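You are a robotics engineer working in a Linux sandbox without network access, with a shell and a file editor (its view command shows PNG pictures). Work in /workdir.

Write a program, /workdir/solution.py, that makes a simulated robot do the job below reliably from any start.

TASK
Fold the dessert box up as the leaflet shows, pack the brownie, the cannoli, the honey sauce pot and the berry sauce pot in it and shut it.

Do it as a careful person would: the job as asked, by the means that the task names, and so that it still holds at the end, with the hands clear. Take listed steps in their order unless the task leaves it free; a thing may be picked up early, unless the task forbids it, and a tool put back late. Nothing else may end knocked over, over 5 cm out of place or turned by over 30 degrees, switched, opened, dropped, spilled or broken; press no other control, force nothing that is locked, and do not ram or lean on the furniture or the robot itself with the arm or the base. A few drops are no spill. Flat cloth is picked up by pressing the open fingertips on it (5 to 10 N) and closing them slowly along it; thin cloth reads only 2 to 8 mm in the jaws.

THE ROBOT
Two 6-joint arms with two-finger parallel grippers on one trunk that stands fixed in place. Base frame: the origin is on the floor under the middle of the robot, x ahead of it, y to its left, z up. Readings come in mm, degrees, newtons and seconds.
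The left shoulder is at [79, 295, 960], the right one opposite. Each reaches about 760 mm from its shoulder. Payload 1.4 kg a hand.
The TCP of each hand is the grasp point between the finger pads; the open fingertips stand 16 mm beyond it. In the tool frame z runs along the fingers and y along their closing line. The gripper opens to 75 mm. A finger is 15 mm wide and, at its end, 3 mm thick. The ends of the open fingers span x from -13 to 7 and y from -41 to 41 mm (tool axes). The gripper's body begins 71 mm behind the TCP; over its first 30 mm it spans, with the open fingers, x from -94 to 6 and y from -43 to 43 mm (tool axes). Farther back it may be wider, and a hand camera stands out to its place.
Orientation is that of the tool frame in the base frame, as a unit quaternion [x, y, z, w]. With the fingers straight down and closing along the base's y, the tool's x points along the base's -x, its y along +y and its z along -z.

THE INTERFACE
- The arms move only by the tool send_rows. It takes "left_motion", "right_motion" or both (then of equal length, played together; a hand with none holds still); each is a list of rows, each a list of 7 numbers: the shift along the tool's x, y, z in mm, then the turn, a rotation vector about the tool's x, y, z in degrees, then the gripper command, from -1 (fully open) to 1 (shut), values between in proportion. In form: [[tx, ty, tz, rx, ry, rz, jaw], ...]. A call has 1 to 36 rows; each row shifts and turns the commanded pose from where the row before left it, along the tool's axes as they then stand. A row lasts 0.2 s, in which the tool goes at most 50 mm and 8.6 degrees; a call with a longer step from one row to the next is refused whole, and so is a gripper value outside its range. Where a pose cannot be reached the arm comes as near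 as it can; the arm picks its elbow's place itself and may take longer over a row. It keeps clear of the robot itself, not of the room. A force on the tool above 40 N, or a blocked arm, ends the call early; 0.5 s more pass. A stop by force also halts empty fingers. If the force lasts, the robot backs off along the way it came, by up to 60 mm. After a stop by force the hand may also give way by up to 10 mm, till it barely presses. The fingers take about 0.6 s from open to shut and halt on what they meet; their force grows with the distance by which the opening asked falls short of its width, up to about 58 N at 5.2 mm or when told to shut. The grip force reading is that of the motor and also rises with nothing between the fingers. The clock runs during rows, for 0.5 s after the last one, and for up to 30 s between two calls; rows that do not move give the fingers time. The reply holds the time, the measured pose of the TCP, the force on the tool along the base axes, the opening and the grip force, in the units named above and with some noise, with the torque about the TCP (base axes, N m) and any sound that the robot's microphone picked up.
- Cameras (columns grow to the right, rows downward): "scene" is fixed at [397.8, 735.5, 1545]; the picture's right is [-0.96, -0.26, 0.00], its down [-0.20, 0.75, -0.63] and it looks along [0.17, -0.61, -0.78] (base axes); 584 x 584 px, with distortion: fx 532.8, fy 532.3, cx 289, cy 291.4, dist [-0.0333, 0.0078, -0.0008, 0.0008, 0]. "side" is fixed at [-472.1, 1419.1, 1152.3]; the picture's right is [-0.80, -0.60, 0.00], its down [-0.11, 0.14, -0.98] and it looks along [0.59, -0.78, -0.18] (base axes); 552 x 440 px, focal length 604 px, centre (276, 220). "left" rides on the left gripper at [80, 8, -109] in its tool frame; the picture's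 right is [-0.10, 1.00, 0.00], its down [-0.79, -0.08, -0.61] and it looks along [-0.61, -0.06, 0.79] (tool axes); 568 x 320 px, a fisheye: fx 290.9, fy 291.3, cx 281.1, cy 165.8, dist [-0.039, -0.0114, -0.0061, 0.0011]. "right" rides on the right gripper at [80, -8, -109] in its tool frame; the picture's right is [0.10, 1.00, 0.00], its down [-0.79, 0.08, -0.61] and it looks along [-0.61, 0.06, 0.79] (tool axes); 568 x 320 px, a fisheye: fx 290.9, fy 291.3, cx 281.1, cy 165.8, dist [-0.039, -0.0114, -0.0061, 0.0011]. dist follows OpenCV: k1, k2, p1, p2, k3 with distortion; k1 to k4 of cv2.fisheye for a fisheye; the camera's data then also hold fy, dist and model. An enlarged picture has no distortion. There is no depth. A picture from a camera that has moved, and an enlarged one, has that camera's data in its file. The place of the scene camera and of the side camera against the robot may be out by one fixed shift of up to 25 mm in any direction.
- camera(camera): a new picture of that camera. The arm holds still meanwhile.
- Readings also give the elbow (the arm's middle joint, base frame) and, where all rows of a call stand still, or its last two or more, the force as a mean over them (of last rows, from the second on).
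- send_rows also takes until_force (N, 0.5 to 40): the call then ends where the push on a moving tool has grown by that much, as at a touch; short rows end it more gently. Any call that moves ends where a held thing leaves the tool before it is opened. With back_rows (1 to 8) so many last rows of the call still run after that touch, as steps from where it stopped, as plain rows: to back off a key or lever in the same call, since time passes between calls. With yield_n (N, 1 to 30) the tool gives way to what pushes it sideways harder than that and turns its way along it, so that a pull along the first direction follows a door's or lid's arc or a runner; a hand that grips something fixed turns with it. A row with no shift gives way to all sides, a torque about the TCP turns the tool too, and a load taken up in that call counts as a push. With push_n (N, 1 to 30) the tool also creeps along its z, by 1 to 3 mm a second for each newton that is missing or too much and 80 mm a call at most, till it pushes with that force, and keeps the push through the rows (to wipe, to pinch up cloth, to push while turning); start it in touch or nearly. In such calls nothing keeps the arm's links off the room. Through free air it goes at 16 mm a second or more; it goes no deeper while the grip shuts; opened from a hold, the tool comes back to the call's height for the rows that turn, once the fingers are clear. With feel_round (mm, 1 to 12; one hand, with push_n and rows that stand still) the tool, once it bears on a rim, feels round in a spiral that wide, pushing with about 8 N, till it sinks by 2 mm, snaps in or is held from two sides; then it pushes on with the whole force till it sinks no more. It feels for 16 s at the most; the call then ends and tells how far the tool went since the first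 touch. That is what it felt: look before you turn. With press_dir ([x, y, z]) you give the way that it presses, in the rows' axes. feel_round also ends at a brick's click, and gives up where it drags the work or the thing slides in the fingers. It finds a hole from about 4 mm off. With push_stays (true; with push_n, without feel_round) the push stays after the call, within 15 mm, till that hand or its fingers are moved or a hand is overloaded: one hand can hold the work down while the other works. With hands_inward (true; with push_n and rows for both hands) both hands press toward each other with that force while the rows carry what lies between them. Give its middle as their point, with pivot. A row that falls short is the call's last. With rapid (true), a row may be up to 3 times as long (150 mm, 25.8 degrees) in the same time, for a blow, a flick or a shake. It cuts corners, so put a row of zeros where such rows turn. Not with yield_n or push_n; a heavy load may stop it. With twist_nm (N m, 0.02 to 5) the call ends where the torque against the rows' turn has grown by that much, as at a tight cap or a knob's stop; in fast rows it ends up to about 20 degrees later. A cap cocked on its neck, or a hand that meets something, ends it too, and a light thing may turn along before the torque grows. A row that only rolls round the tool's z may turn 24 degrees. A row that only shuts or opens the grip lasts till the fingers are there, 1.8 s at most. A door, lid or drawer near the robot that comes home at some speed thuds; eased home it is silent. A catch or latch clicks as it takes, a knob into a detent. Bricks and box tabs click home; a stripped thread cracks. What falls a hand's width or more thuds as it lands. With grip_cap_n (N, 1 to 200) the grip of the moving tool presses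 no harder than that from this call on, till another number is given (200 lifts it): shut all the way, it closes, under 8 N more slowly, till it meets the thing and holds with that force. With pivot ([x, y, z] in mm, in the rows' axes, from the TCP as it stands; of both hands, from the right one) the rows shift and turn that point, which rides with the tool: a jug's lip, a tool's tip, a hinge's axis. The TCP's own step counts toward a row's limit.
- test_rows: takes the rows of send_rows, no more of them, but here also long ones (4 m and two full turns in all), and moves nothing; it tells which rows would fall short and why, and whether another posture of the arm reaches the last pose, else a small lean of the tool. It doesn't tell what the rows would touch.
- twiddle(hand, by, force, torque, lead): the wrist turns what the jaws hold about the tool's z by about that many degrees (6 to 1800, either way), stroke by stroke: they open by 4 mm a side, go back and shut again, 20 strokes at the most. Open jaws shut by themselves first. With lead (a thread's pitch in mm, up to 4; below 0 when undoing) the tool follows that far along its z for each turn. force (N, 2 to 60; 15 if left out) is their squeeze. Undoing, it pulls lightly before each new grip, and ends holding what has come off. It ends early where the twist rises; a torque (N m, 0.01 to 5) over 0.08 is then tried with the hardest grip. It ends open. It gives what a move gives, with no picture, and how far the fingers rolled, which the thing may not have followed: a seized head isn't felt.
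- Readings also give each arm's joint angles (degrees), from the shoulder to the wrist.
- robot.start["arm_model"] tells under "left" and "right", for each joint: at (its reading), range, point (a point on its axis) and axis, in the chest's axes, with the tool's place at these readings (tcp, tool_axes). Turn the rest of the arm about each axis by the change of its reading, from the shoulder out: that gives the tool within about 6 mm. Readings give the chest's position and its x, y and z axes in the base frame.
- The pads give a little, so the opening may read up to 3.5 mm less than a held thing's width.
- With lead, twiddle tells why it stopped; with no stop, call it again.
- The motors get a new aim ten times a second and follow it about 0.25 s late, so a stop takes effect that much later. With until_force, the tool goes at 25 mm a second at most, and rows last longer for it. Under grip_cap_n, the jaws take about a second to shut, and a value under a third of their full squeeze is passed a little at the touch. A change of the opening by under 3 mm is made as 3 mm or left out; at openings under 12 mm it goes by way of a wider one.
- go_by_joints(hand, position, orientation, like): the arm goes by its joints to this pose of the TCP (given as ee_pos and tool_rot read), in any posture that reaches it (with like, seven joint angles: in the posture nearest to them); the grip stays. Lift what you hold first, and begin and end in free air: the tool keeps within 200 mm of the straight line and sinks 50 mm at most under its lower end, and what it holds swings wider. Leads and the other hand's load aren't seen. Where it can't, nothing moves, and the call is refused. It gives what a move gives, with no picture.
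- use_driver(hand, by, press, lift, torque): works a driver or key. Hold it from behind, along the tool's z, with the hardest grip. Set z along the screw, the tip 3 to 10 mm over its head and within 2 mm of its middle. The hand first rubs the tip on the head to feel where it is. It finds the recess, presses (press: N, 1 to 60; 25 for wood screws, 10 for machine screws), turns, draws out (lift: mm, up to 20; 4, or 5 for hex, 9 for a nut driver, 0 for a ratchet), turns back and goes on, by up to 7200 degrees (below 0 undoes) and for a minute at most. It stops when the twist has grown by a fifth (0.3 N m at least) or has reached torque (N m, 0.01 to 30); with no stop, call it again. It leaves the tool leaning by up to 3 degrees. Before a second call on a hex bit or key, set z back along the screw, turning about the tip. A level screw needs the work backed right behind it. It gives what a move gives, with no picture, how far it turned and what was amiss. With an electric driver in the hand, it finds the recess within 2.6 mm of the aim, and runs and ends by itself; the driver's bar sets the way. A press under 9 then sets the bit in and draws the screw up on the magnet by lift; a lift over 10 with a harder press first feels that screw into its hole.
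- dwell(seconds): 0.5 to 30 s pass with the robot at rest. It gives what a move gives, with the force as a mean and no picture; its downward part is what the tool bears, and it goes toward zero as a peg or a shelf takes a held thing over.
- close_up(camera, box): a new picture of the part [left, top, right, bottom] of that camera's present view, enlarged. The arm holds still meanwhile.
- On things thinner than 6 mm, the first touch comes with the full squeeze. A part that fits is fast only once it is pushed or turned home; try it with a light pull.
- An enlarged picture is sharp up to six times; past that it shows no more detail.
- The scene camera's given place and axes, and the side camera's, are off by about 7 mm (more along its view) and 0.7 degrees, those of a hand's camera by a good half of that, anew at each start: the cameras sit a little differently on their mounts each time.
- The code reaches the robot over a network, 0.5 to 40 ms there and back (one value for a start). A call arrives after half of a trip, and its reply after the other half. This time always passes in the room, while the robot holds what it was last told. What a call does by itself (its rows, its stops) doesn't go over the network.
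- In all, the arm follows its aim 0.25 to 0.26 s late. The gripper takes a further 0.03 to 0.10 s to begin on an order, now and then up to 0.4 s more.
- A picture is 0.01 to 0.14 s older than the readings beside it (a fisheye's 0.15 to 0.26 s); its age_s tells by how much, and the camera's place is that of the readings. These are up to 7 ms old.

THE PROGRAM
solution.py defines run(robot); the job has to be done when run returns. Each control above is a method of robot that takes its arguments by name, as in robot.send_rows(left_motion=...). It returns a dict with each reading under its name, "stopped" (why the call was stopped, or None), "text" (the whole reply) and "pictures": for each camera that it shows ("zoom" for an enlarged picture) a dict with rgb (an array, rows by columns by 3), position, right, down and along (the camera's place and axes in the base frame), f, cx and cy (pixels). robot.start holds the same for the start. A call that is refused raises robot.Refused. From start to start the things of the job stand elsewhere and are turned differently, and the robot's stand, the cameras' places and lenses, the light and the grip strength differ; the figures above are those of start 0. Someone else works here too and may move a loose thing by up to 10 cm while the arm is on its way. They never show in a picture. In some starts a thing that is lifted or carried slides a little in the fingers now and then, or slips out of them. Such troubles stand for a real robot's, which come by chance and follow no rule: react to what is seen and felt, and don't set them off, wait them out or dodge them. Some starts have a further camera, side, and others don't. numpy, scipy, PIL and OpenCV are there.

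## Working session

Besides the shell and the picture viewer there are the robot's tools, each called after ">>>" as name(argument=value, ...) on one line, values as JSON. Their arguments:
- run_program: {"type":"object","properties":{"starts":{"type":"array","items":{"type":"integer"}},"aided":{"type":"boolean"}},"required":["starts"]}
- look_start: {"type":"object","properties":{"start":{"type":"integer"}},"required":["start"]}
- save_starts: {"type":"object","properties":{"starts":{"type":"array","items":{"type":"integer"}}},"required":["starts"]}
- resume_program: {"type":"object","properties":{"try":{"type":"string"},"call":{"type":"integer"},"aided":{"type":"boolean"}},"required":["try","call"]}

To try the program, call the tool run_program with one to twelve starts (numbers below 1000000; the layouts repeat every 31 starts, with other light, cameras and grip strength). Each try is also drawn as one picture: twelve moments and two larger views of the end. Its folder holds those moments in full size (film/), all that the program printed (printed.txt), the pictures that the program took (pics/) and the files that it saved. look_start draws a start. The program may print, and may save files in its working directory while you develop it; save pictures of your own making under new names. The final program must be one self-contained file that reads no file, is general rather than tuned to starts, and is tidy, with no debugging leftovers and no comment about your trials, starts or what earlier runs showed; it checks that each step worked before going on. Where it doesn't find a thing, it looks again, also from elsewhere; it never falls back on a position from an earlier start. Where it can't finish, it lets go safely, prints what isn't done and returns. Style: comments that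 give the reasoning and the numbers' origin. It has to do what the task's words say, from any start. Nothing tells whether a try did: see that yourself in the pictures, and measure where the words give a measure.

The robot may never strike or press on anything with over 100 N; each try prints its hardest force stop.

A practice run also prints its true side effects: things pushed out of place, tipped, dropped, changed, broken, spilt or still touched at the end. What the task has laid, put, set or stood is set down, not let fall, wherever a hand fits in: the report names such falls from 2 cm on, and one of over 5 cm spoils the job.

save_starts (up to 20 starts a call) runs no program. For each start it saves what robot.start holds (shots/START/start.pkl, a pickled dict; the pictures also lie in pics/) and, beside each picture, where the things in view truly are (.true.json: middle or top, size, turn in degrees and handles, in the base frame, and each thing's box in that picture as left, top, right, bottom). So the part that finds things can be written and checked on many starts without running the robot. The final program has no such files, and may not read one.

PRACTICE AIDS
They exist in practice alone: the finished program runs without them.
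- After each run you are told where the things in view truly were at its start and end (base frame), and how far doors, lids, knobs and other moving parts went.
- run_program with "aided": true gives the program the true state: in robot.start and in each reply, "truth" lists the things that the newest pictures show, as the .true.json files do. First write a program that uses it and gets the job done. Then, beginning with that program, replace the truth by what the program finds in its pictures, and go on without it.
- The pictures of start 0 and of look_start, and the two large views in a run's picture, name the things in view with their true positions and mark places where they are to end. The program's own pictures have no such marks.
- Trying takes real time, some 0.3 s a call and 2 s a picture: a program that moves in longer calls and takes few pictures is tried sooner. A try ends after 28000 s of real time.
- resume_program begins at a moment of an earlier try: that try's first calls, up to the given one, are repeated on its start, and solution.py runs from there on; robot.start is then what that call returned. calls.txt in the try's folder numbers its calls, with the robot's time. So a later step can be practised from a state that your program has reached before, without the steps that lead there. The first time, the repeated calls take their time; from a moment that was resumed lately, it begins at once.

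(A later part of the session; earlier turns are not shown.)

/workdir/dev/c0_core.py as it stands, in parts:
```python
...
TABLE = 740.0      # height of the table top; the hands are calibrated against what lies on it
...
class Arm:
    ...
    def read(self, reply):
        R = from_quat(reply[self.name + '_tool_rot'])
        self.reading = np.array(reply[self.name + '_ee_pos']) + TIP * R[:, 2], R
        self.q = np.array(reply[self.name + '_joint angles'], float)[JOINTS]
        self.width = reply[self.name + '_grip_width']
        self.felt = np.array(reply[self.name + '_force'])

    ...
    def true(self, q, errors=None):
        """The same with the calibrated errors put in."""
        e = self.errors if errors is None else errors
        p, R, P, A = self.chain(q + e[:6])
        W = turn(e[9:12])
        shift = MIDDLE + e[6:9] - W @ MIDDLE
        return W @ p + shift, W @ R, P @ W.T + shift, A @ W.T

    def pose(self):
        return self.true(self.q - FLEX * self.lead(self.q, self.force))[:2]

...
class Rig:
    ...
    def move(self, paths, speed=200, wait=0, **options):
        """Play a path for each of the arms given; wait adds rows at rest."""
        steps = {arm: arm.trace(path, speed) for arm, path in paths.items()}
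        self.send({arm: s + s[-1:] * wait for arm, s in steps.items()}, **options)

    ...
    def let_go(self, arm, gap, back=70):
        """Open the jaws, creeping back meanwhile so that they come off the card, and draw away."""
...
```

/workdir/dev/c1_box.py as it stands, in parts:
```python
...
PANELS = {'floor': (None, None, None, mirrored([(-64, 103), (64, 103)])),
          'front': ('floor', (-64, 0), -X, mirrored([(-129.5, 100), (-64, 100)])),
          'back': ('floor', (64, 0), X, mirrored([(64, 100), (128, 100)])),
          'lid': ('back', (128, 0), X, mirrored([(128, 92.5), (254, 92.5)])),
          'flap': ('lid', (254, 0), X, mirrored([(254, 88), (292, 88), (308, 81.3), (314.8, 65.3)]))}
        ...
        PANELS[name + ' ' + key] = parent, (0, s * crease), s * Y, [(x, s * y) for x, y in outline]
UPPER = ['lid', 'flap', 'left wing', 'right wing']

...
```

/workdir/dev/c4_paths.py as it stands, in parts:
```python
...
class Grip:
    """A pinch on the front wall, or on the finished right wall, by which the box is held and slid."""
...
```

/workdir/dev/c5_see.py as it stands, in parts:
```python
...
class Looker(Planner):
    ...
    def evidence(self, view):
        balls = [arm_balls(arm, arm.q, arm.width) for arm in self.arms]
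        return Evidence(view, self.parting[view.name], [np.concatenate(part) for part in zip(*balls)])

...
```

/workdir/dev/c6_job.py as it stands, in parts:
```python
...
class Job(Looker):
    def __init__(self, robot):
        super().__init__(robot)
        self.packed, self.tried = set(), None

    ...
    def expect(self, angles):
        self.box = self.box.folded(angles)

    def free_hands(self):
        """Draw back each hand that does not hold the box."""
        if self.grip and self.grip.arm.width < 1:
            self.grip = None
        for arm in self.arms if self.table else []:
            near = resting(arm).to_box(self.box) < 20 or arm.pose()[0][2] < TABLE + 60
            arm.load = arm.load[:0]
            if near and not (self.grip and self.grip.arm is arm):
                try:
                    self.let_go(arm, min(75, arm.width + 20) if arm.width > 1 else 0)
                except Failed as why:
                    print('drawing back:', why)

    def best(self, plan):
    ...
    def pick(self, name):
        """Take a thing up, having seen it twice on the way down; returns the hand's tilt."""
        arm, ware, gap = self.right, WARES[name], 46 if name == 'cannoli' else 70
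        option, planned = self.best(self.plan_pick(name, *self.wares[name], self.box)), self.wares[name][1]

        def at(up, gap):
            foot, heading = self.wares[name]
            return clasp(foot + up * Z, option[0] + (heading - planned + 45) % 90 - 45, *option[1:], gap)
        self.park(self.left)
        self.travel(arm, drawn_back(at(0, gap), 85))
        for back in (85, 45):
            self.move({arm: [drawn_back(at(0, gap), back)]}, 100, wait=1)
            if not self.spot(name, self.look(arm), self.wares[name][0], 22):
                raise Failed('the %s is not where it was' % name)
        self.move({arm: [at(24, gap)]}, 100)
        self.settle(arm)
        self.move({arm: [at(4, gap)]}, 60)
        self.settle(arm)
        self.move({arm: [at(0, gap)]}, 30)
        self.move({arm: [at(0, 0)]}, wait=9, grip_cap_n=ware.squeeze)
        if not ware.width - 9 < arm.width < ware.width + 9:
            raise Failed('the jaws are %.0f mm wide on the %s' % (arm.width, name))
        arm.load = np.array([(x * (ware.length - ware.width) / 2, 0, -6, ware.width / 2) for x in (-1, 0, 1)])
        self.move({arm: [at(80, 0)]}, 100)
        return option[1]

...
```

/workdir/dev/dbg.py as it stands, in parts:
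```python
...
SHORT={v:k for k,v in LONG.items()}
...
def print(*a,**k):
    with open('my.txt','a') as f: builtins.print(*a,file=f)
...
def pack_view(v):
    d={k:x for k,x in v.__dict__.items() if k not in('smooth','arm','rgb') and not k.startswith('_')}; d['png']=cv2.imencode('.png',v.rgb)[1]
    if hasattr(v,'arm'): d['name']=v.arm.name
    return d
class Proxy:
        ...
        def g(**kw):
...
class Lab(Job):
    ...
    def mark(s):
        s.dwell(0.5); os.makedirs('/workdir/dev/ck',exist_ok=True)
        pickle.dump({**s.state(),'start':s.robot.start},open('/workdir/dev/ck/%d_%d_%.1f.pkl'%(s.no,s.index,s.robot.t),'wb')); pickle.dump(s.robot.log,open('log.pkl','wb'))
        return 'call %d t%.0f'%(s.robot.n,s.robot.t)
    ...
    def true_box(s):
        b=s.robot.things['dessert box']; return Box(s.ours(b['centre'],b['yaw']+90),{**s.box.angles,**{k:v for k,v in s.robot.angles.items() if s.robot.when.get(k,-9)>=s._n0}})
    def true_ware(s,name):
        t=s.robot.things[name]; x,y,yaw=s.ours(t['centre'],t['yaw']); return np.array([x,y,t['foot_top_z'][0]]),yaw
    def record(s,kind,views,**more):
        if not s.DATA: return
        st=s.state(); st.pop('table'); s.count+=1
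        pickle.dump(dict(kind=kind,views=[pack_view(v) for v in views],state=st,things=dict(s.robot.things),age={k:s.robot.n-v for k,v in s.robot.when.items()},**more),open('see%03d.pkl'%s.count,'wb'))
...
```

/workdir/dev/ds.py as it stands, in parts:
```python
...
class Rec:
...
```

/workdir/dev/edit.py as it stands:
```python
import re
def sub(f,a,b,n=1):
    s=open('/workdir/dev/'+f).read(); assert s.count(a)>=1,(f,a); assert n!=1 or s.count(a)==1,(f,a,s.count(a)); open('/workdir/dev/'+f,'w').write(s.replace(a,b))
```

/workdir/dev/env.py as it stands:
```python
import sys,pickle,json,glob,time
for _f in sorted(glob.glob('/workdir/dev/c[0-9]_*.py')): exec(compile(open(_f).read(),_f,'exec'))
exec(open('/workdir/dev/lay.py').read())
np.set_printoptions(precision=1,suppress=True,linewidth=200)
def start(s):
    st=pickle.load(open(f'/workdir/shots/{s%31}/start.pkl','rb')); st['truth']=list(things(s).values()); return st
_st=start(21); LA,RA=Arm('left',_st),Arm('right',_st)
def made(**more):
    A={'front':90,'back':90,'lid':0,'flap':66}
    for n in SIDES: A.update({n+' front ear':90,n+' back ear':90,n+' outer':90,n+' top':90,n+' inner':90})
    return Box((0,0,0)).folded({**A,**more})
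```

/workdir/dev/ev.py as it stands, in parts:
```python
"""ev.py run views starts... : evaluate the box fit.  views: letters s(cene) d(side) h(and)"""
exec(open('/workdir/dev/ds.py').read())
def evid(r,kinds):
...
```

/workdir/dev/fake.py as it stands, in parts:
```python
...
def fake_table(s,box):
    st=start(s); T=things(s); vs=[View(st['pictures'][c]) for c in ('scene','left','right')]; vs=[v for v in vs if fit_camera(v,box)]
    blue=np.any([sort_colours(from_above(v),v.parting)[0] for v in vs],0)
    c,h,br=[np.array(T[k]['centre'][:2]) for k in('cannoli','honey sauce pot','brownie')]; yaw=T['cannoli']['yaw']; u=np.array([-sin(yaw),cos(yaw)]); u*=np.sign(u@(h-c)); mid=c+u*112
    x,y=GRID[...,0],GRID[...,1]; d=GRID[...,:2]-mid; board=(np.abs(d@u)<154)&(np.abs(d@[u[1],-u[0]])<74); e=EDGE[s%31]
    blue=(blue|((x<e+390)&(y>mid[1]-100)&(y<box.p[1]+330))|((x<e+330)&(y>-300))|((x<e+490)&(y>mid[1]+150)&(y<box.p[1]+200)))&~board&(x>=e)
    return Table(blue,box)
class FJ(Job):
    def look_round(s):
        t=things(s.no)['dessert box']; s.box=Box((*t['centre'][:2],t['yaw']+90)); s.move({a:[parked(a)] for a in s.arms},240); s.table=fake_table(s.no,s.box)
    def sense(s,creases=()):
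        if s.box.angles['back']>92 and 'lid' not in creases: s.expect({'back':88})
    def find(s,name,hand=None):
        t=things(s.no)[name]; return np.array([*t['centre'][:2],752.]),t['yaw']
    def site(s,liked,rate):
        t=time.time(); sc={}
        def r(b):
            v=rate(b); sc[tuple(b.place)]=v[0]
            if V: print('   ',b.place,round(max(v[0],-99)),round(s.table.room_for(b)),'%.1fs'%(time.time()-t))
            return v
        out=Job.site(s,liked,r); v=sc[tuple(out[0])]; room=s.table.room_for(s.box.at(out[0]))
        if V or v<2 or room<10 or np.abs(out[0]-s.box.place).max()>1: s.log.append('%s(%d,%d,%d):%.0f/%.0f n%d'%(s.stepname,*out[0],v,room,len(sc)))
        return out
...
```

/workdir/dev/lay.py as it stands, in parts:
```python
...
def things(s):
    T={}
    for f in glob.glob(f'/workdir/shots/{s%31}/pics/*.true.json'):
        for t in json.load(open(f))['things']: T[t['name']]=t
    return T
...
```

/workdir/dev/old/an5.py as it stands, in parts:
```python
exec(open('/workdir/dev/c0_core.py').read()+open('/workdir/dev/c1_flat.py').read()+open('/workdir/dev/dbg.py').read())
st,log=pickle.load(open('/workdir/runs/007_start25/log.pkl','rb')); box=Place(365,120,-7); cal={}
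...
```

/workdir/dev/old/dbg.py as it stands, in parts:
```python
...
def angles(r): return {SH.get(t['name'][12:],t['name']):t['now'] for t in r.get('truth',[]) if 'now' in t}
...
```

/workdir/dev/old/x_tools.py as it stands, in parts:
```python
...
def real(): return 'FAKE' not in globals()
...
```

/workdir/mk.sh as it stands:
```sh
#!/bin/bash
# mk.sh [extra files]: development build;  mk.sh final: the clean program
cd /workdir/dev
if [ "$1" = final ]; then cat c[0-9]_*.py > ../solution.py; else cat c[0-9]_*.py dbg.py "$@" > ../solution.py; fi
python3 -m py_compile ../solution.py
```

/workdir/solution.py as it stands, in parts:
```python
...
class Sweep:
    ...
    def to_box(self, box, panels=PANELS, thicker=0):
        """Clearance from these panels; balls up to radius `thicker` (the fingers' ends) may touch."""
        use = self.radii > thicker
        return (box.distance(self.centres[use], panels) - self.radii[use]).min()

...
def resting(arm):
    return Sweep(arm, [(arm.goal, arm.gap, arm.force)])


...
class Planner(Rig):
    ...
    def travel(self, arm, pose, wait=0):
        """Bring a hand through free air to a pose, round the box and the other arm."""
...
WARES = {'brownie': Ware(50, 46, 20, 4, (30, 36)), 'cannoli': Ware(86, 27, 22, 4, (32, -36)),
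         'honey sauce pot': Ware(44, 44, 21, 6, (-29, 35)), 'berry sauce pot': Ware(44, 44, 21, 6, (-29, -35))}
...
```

```bash
cd /workdir; export OMP_NUM_THREADS=1 OPENBLAS_NUM_THREADS=1; for d in runs/068_*; do n=$(ls $d/see*.pkl | wc -l); f=$(ls $d/see*.pkl | head -1); l=$(ls $d/see*.pkl | tail -1); echo $d $(date -r $d/solution.py +%H:%M) $(date -r $f +%H:%M) $(date -r $l +%H:%M) $(date -r $d/film.png +%H:%M) $(tail -1 $d/calls.txt | cut -c1-20) pics $(ls $d/pics/*.png | wc -l); done; ls -l --time-style=+%H:%M dev/ck/0_* | awk '{print $6,$7}' | sed 's/dev.ck.//' | sort | awk 'NR%3==1' | tr '\n' ' '; df -h /workdir | tail -1; du -sh runs
```

```text
runs/068_start0 12:01 12:02 13:40 00:00 757 1339.4 s send_ro pics 194
runs/068_start1 12:03 12:04 13:20 00:00 491 936.9 s send_row pics 135
runs/068_start12 12:03 12:04 12:49 00:00 316 677.1 s send_row pics 92
runs/068_start14 12:02 12:03 13:00 00:00 390 828.4 s send_row pics 109
runs/068_start17 12:02 12:03 12:22 00:00 186 401.5 s send_row pics 49
runs/068_start19 12:03 12:04 12:47 00:00 335 668.6 s send_row pics 95
runs/068_start21 12:01 12:03 13:10 00:00 431 845.5 s send_row pics 123
runs/068_start24 12:01 12:03 12:57 00:00 392 736.9 s send_row pics 113
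runs/068_start28 12:02 12:03 13:23 00:00 514 1074.3 s send_ro pics 145
runs/068_start3 12:02 12:03 12:52 00:00 358 732.6 s send_row pics 99
runs/068_start6 12:01 12:03 13:15 00:00 453 886.2 s send_row pics 126
runs/068_start9 12:03 12:04 13:05 00:00 398 773.9 s send_row pics 115
12:04 0_0_54.5.pkl 12:07 0_1_150.8.pkl 12:16 0_2_334.3.pkl 12:30 0_4_555.4.pkl 12:38 0_4_636.6.pkl 12:52 0_4_745.8.pkl 13:06 0_5_866.2.pkl 13:14 0_5_943.5.pkl 13:21 0_9_1062.6.pkl 13:28 0_11_1165.8.pkl 13:40 0_14_1331.8.pkl /dev/vda        252G  4.7G   77G   6% /
1.9G	runs
```

```bash
cd /workdir; export OMP_NUM_THREADS=1 OPENBLAS_NUM_THREADS=1; python3 - <<'E'
exec(open('/workdir/dev/edit.py').read())
f='c6_job.py'
sub(f,'''        """Draw back each hand that does not hold the box."""
        if self.grip and self.grip.arm.width < 1:
            self.grip = None
        for arm in self.arms if self.table else []:
            near = resting(arm).to_box(self.box) < 20 or arm.pose()[0][2] < TABLE + 60
            arm.load = arm.load[:0]
            if near and not (self.grip and self.grip.arm is arm):
                try:
                    self.let_go(arm, min(75, arm.width + 20) if arm.width > 1 else 0)
                except Failed as why:
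                    print('drawing back:', why)
''','''        """Put back what is being carried, and draw back each hand that does not hold the box."""
        if self.grip and self.grip.arm.width < 1:
            self.grip = None
        for arm in self.arms if self.table else []:
            try:
                if len(arm.load) and arm.width > 15:
                    self.travel(arm, self.way_back[0])
                    self.move({arm: self.way_back[1:]}, 60)
                near = resting(arm).to_box(self.box) < 20 or arm.pose()[0][2] < TABLE + 60
                if near and not (self.grip and self.grip.arm is arm):
                    self.let_go(arm, min(75, arm.width + 20) if arm.width > 1 else 0)
            except Failed as why:
                print('drawing back:', why)
            arm.load = arm.load[:0]
''')
sub(f,"        self.move({arm: [at(80, 0)]}, 100)\n","        self.way_back = [at(80, 0), at(0, 0)]\n        self.move({arm: self.way_back[:1]}, 100)\n")
sub(f,"self.packed, self.tried = set(), None","self.packed, self.tried, self.way_back = set(), None, []")
s=open('/workdir/dev/dbg.py').read()
a=s.index("    def sense(s,creases=()):"); b=s.index("    def site(s,liked,rate):")
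s=s[:a]+'''    def evidence(s,view): s._views.append(view); return Job.evidence(s,view)
    def sense(s,moved=(),stay=False):
        s._n0=s.robot.n; prior=s.box; s._views=[]; t=time.process_time(); fits=[]; g=globals(); real=g['fit_box']
        def spy(*a): out=real(*a); fits.append((a,out)); return out
        g['fit_box']=spy
        try: Job.sense(s,moved,stay)
        finally: g['fit_box']=real
        (ev,_,_,loose,*wide),(_,leads)=fits[-1]; box=s.box; true=s.true_box() if s.aided else box; who=sys._getframe(1).f_code.co_name; fresh=lambda k:s.robot.when.get(k,-9)>=s.robot.n-len(s.mounts)
        s.box=prior; s.record('sense',[e.view for e in ev],creases=list(moved),loose=loose,true=(true.place,true.angles),got=(box.place,box.angles)); s.box=box
        def bend(b,k): return b.angles[k]+(b.angles[k.replace('inner','top')] if 'inner' in k else 0)
        show=[k for k in PANELS if k!='floor' and 'top' not in k and (k.replace('inner','outer') in moved or abs(bend(box,k)-bend(prior,k))>9 or fresh(k) and abs(bend(true,k)-bend(box,k))>9)]
        err=box.place-true.place; off=box.place-prior.place
        if who!='approach' or show or np.abs(err).max()>4 or np.abs(off).max()>6:
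            print(' ',s.count,who,'(%d,%d,%d)'%tuple(box.place),'off(%d,%d,%d)'%tuple(off.round()),'ERR(%d,%d,%d)'%tuple(err.round()) if np.abs(err*[1,1,2]).max()>4 else '',
              *['%s=%.0f%s'%(SHORT[k],bend(box,k),'[%.0f%s]'%(bend(true,k),'?'*(not fresh(k))) if abs(bend(true,k)-bend(box,k))>6 else '') for k in show],
              'h%d'%(len(ev)-len(s.mounts))*(len(ev)>len(s.mounts)),'WIDE'*len(wide),'lead%.0f'%min(leads.values())*bool(min(leads.values())<5),*([s.mark()] if who=='attempt' else []))
    def spot(s,name,view,middle,reach):
        res=[]; g=globals(); real=g['find_ware']
        def spy(*a): out=real(*a); res.append(out); return out
        g['find_ware']=spy
        try: ok=Job.spot(s,name,view,middle,reach)
        finally: g['find_ware']=real
        sc,foot,yaw=res[-1]; true=s.true_ware(name) if s.aided and name in s.robot.things else (foot,yaw); m=90 if name=='brownie' else 180
        if getattr(s,'_last',None) is not view: s._last=view; s.record('find',[view],name=name,true={k:s.true_ware(k) for k in WARES if s.aided and k in s.robot.things})
        print('   spot',s.count,name[:5],view.name,'%.2f'%sc,'' if ok else 'NO',foot is not None and (foot-true[0]).round(),'' if 'pot' in name or foot is None else round((yaw-true[1]+m/2)%m-m/2))
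        return ok
'''+s[b:]
s=s.replace("if k not in('smooth','arm','rgb')","if k not in('smooth','arm','rgb')")
open('/workdir/dev/dbg.py','w').write(s)
f='fake.py'
sub(f,"""    def sense(s,creases=()):
        if s.box.angles['back']>92 and 'lid' not in creases: s.expect({'back':88})
    def find(s,name,hand=None):
        t=things(s.no)[name]; return np.array([*t['centre'][:2],752.]),t['yaw']
""","""    def sense(s,creases=(),stay=False):
        if s.box.angles['back']>92 and 'back' not in creases: s.expect({'back':88})
    def look(s,arm): return None
    def enlarged(s,*a): return 1
    def spot(s,name,*a):
        t=things(s.no)[name]; s.wares[name]=np.array([*t['centre'][:2],752.]),t['yaw']; s.mounts={'scene':0}; return True
""")
sub(f,"s.table=fake_table(s.no,s.box)","s.table=fake_table(s.no,s.box); s.mounts={'scene':0}")
E
cat > /tmp/stop.py <<'E'
Lab.STOP='the tuck flap'
E
./mk.sh /tmp/stop.py; python3 dev/fake.py 3 & python3 dev/fake.py 5; wait
```

```text
5 617s 11cpu 136MB tf(385,146,50):12/60 n2 L rw(420,215,-4):15/116 n2 R L lw(410,90,4):19/132 n5 R R L ll(435,110,-20):11/135 n2
3 613s 11cpu 136MB rw(420,235,2):14/92 n6 R L R pb(415,70,15):20/60 n2 L R L ll(435,110,-20):11/116 n2
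```

>>> run_program(starts=[33], aided=true)

```text
start 33: the program ran to its end; ended at 105 s after 59 calls; force stops 0; side effects: dessert box front is still touched; picture: runs/069_start33/film.png
truly, at the start (base frame, mm): dessert box middle [376.0, 271.0, 741.0], turned -54.0 degrees; brownie middle [468.0, -131.0, 762.0], turned -89.0 degrees; dessert box inside top [379.0, 273.0, 743.0], turned -54.0 degrees; cannoli middle [541.0, -110.0, 763.0], turned -77.0 degrees; honey sauce pot middle [389.0, -107.0, 762.0], turned -81.0 degrees; berry sauce pot middle [333.0, -171.0, 762.0], turned -81.0 degrees; dessert box front wall middle [298.0, 214.0, 741.0], turned to 0.0 degrees (shut 90.0, open 0.0); dessert box right front ear middle [373.0, 110.0, 741.0], turned to -0.0 degrees (shut 90.0, open 0.0); dessert box right outer wall middle [455.0, 160.0, 741.0], turned to 0.0 degrees (shut 90.0, open 0.0); dessert box left front ear middle [224.0, 320.0, 741.0], turned to -0.0 degrees (shut 90.0, open 0.0); dessert box back wall middle [455.0, 327.0, 741.0], turned to -0.0 degrees (shut 90.0, open 0.0); dessert box left outer wall middle [297.0, 381.0, 741.0], turned to 0.0 degrees (shut 90.0, open 0.0); dessert box right wall top middle [476.0, 131.0, 741.0], turned to 0.0 degrees (shut 90.0, open 0.0); dessert box right back ear middle [528.0, 221.0, 741.0], turned to 0.0 degrees (shut 90.0, open 0.0); dessert box right inner wall middle [497.0, 102.0, 741.0], turned to 0.0 degrees (shut 90.0, open 0.0); dessert box left wall top middle [276.0, 410.0, 741.0], turned to 0.0 degrees (shut 90.0, open 0.0)
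truly, at the end (base frame, mm): dessert box middle [401.0, 283.0, 741.0], turned -56.0 degrees; brownie middle [468.0, -131.0, 762.0], turned -89.0 degrees; dessert box inside top [404.0, 285.0, 743.0], turned -56.0 degrees; cannoli middle [541.0, -110.0, 763.0], turned -77.0 degrees; honey sauce pot middle [389.0, -107.0, 762.0], turned -81.0 degrees; berry sauce pot middle [333.0, -171.0, 762.0], turned -81.0 degrees; dessert box front wall middle [347.0, 247.0, 774.0], turned to 89.1 degrees (shut 90.0, open 0.0); dessert box left front ear middle [275.0, 353.0, 773.0], turned to -0.0 degrees (shut 90.0, open 0.0); dessert box left outer wall middle [324.0, 395.0, 742.0], turned to 0.6 degrees (shut 90.0, open 0.0); dessert box right front ear middle [420.0, 141.0, 773.0], turned to 0.0 degrees (shut 90.0, open 0.0); dessert box left wall top middle [303.0, 425.0, 742.0], turned to -0.1 degrees (shut 90.0, open 0.0); dessert box back wall middle [480.0, 338.0, 742.0], turned to 0.0 degrees (shut 90.0, open 0.0); dessert box right outer wall middle [478.0, 171.0, 742.0], turned to 0.6 degrees (shut 90.0, open 0.0); dessert box left back ear middle [406.0, 443.0, 742.0], turned to 0.4 degrees (shut 90.0, open 0.0); dessert box left inner wall middle [283.0, 454.0, 742.0], turned to -0.1 degrees (shut 90.0, open 0.0); dessert box right wall top middle [498.0, 141.0, 742.0], turned to -0.1 degrees (shut 90.0, open 0.0)
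truly, parts that move: dessert box front wall turns from 90 (shut) to 0 (open) degrees: 0 at the start, 0 to 112.1 on the way, 89.1 at the end; dessert box right front ear turns from 90 (shut) to 0 (open) degrees: -0 at the start, -0 to -0 on the way, 0 at the end; dessert box right outer wall turns from 90 (shut) to 0 (open) degrees: 0 at the start, 0 to 0.6 on the way, 0.6 at the end; dessert box left front ear turns from 90 (shut) to 0 (open) degrees: -0 at the start, -0 to -0 on the way, -0 at the end; dessert box back wall turns from 90 (shut) to 0 (open) degrees: -0 at the start, -0 to -0 on the way, 0 at the end; dessert box left outer wall turns from 90 (shut) to 0 (open) degrees: 0 at the start, 0 to 0.6 on the way, 0.6 at the end; dessert box right wall top turns from 90 (shut) to 0 (open) degrees: 0 at the start, -0.1 to 0 on the way, -0.1 at the end; dessert box right back ear turns from 90 (shut) to 0 (open) degrees: 0 at the start, 0 to 0 on the way, 0 at the end
```

>>> run_program(starts=[35], aided=true)

```text
start 35: the program ran to its end; ended at 104 s after 60 calls; force stops 0; side effects: dessert box front is still touched; picture: runs/070_start35/film.png
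truly, at the start (base frame, mm): dessert box middle [353.0, 314.0, 741.0], turned -82.0 degrees; brownie middle [476.0, -63.0, 762.0], turned -101.0 degrees; dessert box inside top [357.0, 315.0, 743.0], turned -82.0 degrees; cannoli middle [551.0, -56.0, 763.0], turned -89.0 degrees; honey sauce pot middle [402.0, -24.0, 762.0], turned -93.0 degrees; berry sauce pot middle [335.0, -76.0, 762.0], turned -93.0 degrees; dessert box right outer wall middle [371.0, 179.0, 741.0], turned to 0.0 degrees (shut 90.0, open 0.0); dessert box right front ear middle [276.0, 174.0, 741.0], turned to -0.0 degrees (shut 90.0, open 0.0); dessert box right wall top middle [376.0, 144.0, 741.0], turned to 0.0 degrees (shut 90.0, open 0.0); dessert box front wall middle [257.0, 301.0, 741.0], turned to 0.0 degrees (shut 90.0, open 0.0); dessert box right inner wall middle [381.0, 109.0, 741.0], turned to 0.0 degrees (shut 90.0, open 0.0); dessert box right back ear middle [465.0, 200.0, 741.0], turned to 0.0 degrees (shut 90.0, open 0.0); dessert box back wall middle [449.0, 327.0, 741.0], turned to -0.0 degrees (shut 90.0, open 0.0); dessert box left front ear middle [241.0, 428.0, 741.0], turned to -0.0 degrees (shut 90.0, open 0.0); dessert box left outer wall middle [334.0, 449.0, 741.0], turned to 0.0 degrees (shut 90.0, open 0.0); dessert box right lid wing middle [559.0, 225.0, 741.0], turned to 0.0 degrees (shut 90.0, open 0.0)
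truly, at the end (base frame, mm): dessert box middle [370.0, 311.0, 742.0], turned -83.0 degrees; brownie middle [476.0, -63.0, 762.0], turned -101.0 degrees; dessert box inside top [374.0, 311.0, 743.0], turned -83.0 degrees; cannoli middle [551.0, -56.0, 763.0], turned -89.0 degrees; honey sauce pot middle [402.0, -24.0, 762.0], turned -93.0 degrees; berry sauce pot middle [335.0, -76.0, 762.0], turned -93.0 degrees; dessert box front wall middle [307.0, 303.0, 774.0], turned to 89.9 degrees (shut 90.0, open 0.0); dessert box right front ear middle [321.0, 175.0, 773.0], turned to -0.0 degrees (shut 90.0, open 0.0); dessert box right outer wall middle [386.0, 175.0, 742.0], turned to 0.3 degrees (shut 90.0, open 0.0); dessert box right wall top middle [390.0, 140.0, 742.0], turned to -0.1 degrees (shut 90.0, open 0.0); dessert box back wall middle [466.0, 322.0, 742.0], turned to -0.0 degrees (shut 90.0, open 0.0); dessert box left front ear middle [292.0, 431.0, 773.0], turned to 0.0 degrees (shut 90.0, open 0.0); dessert box right inner wall middle [394.0, 105.0, 742.0], turned to -0.1 degrees (shut 90.0, open 0.0); dessert box right back ear middle [480.0, 194.0, 742.0], turned to 0.4 degrees (shut 90.0, open 0.0); dessert box left outer wall middle [354.0, 446.0, 742.0], turned to 0.1 degrees (shut 90.0, open 0.0); dessert box left wall top middle [350.0, 481.0, 742.0], turned to -0.1 degrees (shut 90.0, open 0.0)
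truly, parts that move: dessert box right outer wall turns from 90 (shut) to 0 (open) degrees: 0 at the start, 0 to 0.4 on the way, 0.3 at the end; dessert box right front ear turns from 90 (shut) to 0 (open) degrees: -0 at the start, -0 to -0 on the way, -0 at the end; dessert box right wall top turns from 90 (shut) to 0 (open) degrees: 0 at the start, -0.1 to 0 on the way, -0.1 at the end; dessert box front wall turns from 90 (shut) to 0 (open) degrees: 0 at the start, 0 to 114.2 on the way, 89.9 at the end; dessert box right inner wall turns from 90 (shut) to 0 (open) degrees: 0 at the start, -0.1 to 0 on the way, -0.1 at the end; dessert box right back ear turns from 90 (shut) to 0 (open) degrees: 0 at the start, 0 to 0.4 on the way, 0.4 at the end; dessert box back wall turns from 90 (shut) to 0 (open) degrees: -0 at the start, -0 to -0 on the way, -0 at the end; dessert box left front ear turns from 90 (shut) to 0 (open) degrees: -0 at the start, -0 to -0 on the way, 0 at the end
```

```bash
cd /workdir; for d in runs/069_* runs/070_*; do echo $d $(date -r $d/solution.py +%H:%M:%S) $(date -r $d/my.txt +%H:%M:%S); cat $d/my.txt; done
```

```text
runs/069_start33 15:08:53 15:16:09
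# finding the blank
found [373.9 269.1  36.5] T [-0.6 -1.7  0.5] edge 236.0 ['scene', 'side'] cpu 3
  3 attempt (373,269,36) off(0,0,0)     call 32 t48
# the front wall
  5 attempt (398,281,35) off(2,6,0)  F=90    call 59 t105
runs/070_start35 15:17:57 15:22:06
# finding the blank
found [358.1 308.1   7.7] T [ 4.  -6.1 -0.3] edge 244.0 ['scene', 'side'] cpu 3
  3 attempt (357,308,7) off(0,1,0)     call 36 t54
# the front wall
  5 attempt (374,305,6) off(-1,0,0)  F=90    call 60 t104
```

```bash
cd /workdir; export OMP_NUM_THREADS=1 OPENBLAS_NUM_THREADS=1; cat dev/ckj.py; mkdir -p /tmp/t_start0; cd /tmp/t_start0; rm -f my.txt; python3 - <<'E'
exec(open('/workdir/dev/ds.py').read())
P=print
exec(open('/workdir/dev/dbg.py').read())
def mk(n,run=68,s=0):
    r=Rec('/workdir/runs/%03d_start%d/see%03d.pkl'%(run,s,n)); j=Lab.__new__(Lab); st=dict(r.state); j.__dict__.update(st); j.left,j.right=r.arms['left'],r.arms['right']; j.arms=(j.left,j.right); j.box=r.prior; j.aided=True; j.table=None; j.DATA=False
    g=st['grip']
    if g: j.grip=Grip.__new__(Grip); j.grip.__dict__.update(g); j.grip.arm=getattr(j,g['arm'])
    j.robot=type('R',(),dict(n=100,things=r.things,angles={},when={}))(); V={v.name:v for v in r.views}
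    j.enlarged=lambda name,*a:V[name]; j.watch=lambda arm,*a:V.get(arm.name); j.park=lambda a:None; j.look=lambda a:V[a.name]
    return j,r
for n,moved in((31,['left outer']),(29,['left front ear']),(23,['right outer']),(54,['lid','flap']),(47,['left wing']),(12,['back','left back ear','right back ear'])):
    j,r=mk(n); j.sense(moved)
j,r=mk(48); j.box=j.box.at(j.box.place+[60,-70,12]); j.sense()
j,r=mk(36); j.wares={}; j.find(set(WARES)); P(j.wares)
j,r=mk(39); j.wares={}; P(j.spot('cannoli',j.look(j.right),r.true['cannoli'][0]+[5,8,0],22))
P(open('my.txt').read())
E
cd /workdir; ./mk.sh
```

```text
"""a Job from a checkpoint, without a robot"""
exec(open('/workdir/dev/env.py').read())
import os
def job(no,index,k=0):
    f=sorted(glob.glob('/workdir/dev/ck/%d_%d_*.pkl'%(no,index)),key=os.path.getmtime)[k]; ck=pickle.load(open(f,'rb'))
    class R: start=ck.pop('start'); Refused=KeyError
    s=Job(R)
    for a in s.arms: a.__dict__.update(ck.pop(a.name))
    s.box=Box(*ck.pop('box')); s.table=Table.__new__(Table); s.table.__dict__.update(ck.pop('table')); g=ck.pop('grip')
    if g: s.grip=Grip.__new__(Grip); s.grip.__dict__.update(g); s.grip.arm=getattr(s,g['arm'])
    s.__dict__.update(ck); return s
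{'honey sauce pot': (array([499., -79., 752.]), 0), 'cannoli': (array([ 641., -137.,  752.]), np.int64(82)), 'berry sauce pot': (array([ 423., -118.,  752.]), 0), 'brownie': (array([ 564., -128.,  752.]), np.int64(160))}
[ True]
  30 <module> (423,152,9) off(-4,1,0)  lO=51 lI=86   
  28 <module> (423,155,8) off(-2,0,0)  lfe=97   
  22 <module> (419,155,5) off(3,2,0)  rO=48 rI=111   
  53 <module> (423,163,-31) off(-10,8,-8)  lid=89 tuck=89 h2  lead0
  46 <module> (447,116,37) off(11,-4,-4)  lid=-10 lw=101   
  11 <module> (431,90,71) off(-6,-22,7)  B=84 lbe=-6 rbe=-5 rw=-13   
  47 <module> (447,116,38) off(-61,71,-12)   WIDE 
   spot 35 honey scene 0.91  [-3. -3.  0.] 
   spot 35 canno scene 0.66  [-2. -5.  0.] 0
   spot 35 berry scene 0.94  [-3. -1.  0.] 
   spot 35 brown scene 0.57  [-3. -1.  0.] 0
   spot 38 canno right 0.75  [-3.  1.  0.] -2
```

```bash
cd /workdir && ls && ls dev && wc -l dev/c*.py && ls runs | tail -5
```

```text
__pycache__
dev
mk.sh
pics
runs
shots
solution.py
start0
base.py
c0_core.py
c1_box.py
c2_flat.py
c2_gfit.py
c3_plan.py
c4_paths.py
c4_wares.py
c5_see.py
c6_job.py
ck
ck_old
ckj.py
dbg.py
ds.py
edit.py
env.py
ev.py
ev2.sh
evs.py
evv.py
evw.py
fake.py
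kin.py
lay.py
lf.py
lg.py
lock
my.sh
old
rect.py
replay.py
rl.py
   469 dev/c0_core.py
   107 dev/c1_box.py
   156 dev/c2_flat.py
   192 dev/c2_gfit.py
   208 dev/c3_plan.py
   255 dev/c4_paths.py
    88 dev/c4_wares.py
   178 dev/c5_see.py
   613 dev/c6_job.py
    11 dev/ckj.py
  2277 total
068_start3
068_start6
068_start9
069_start33
070_start35
```

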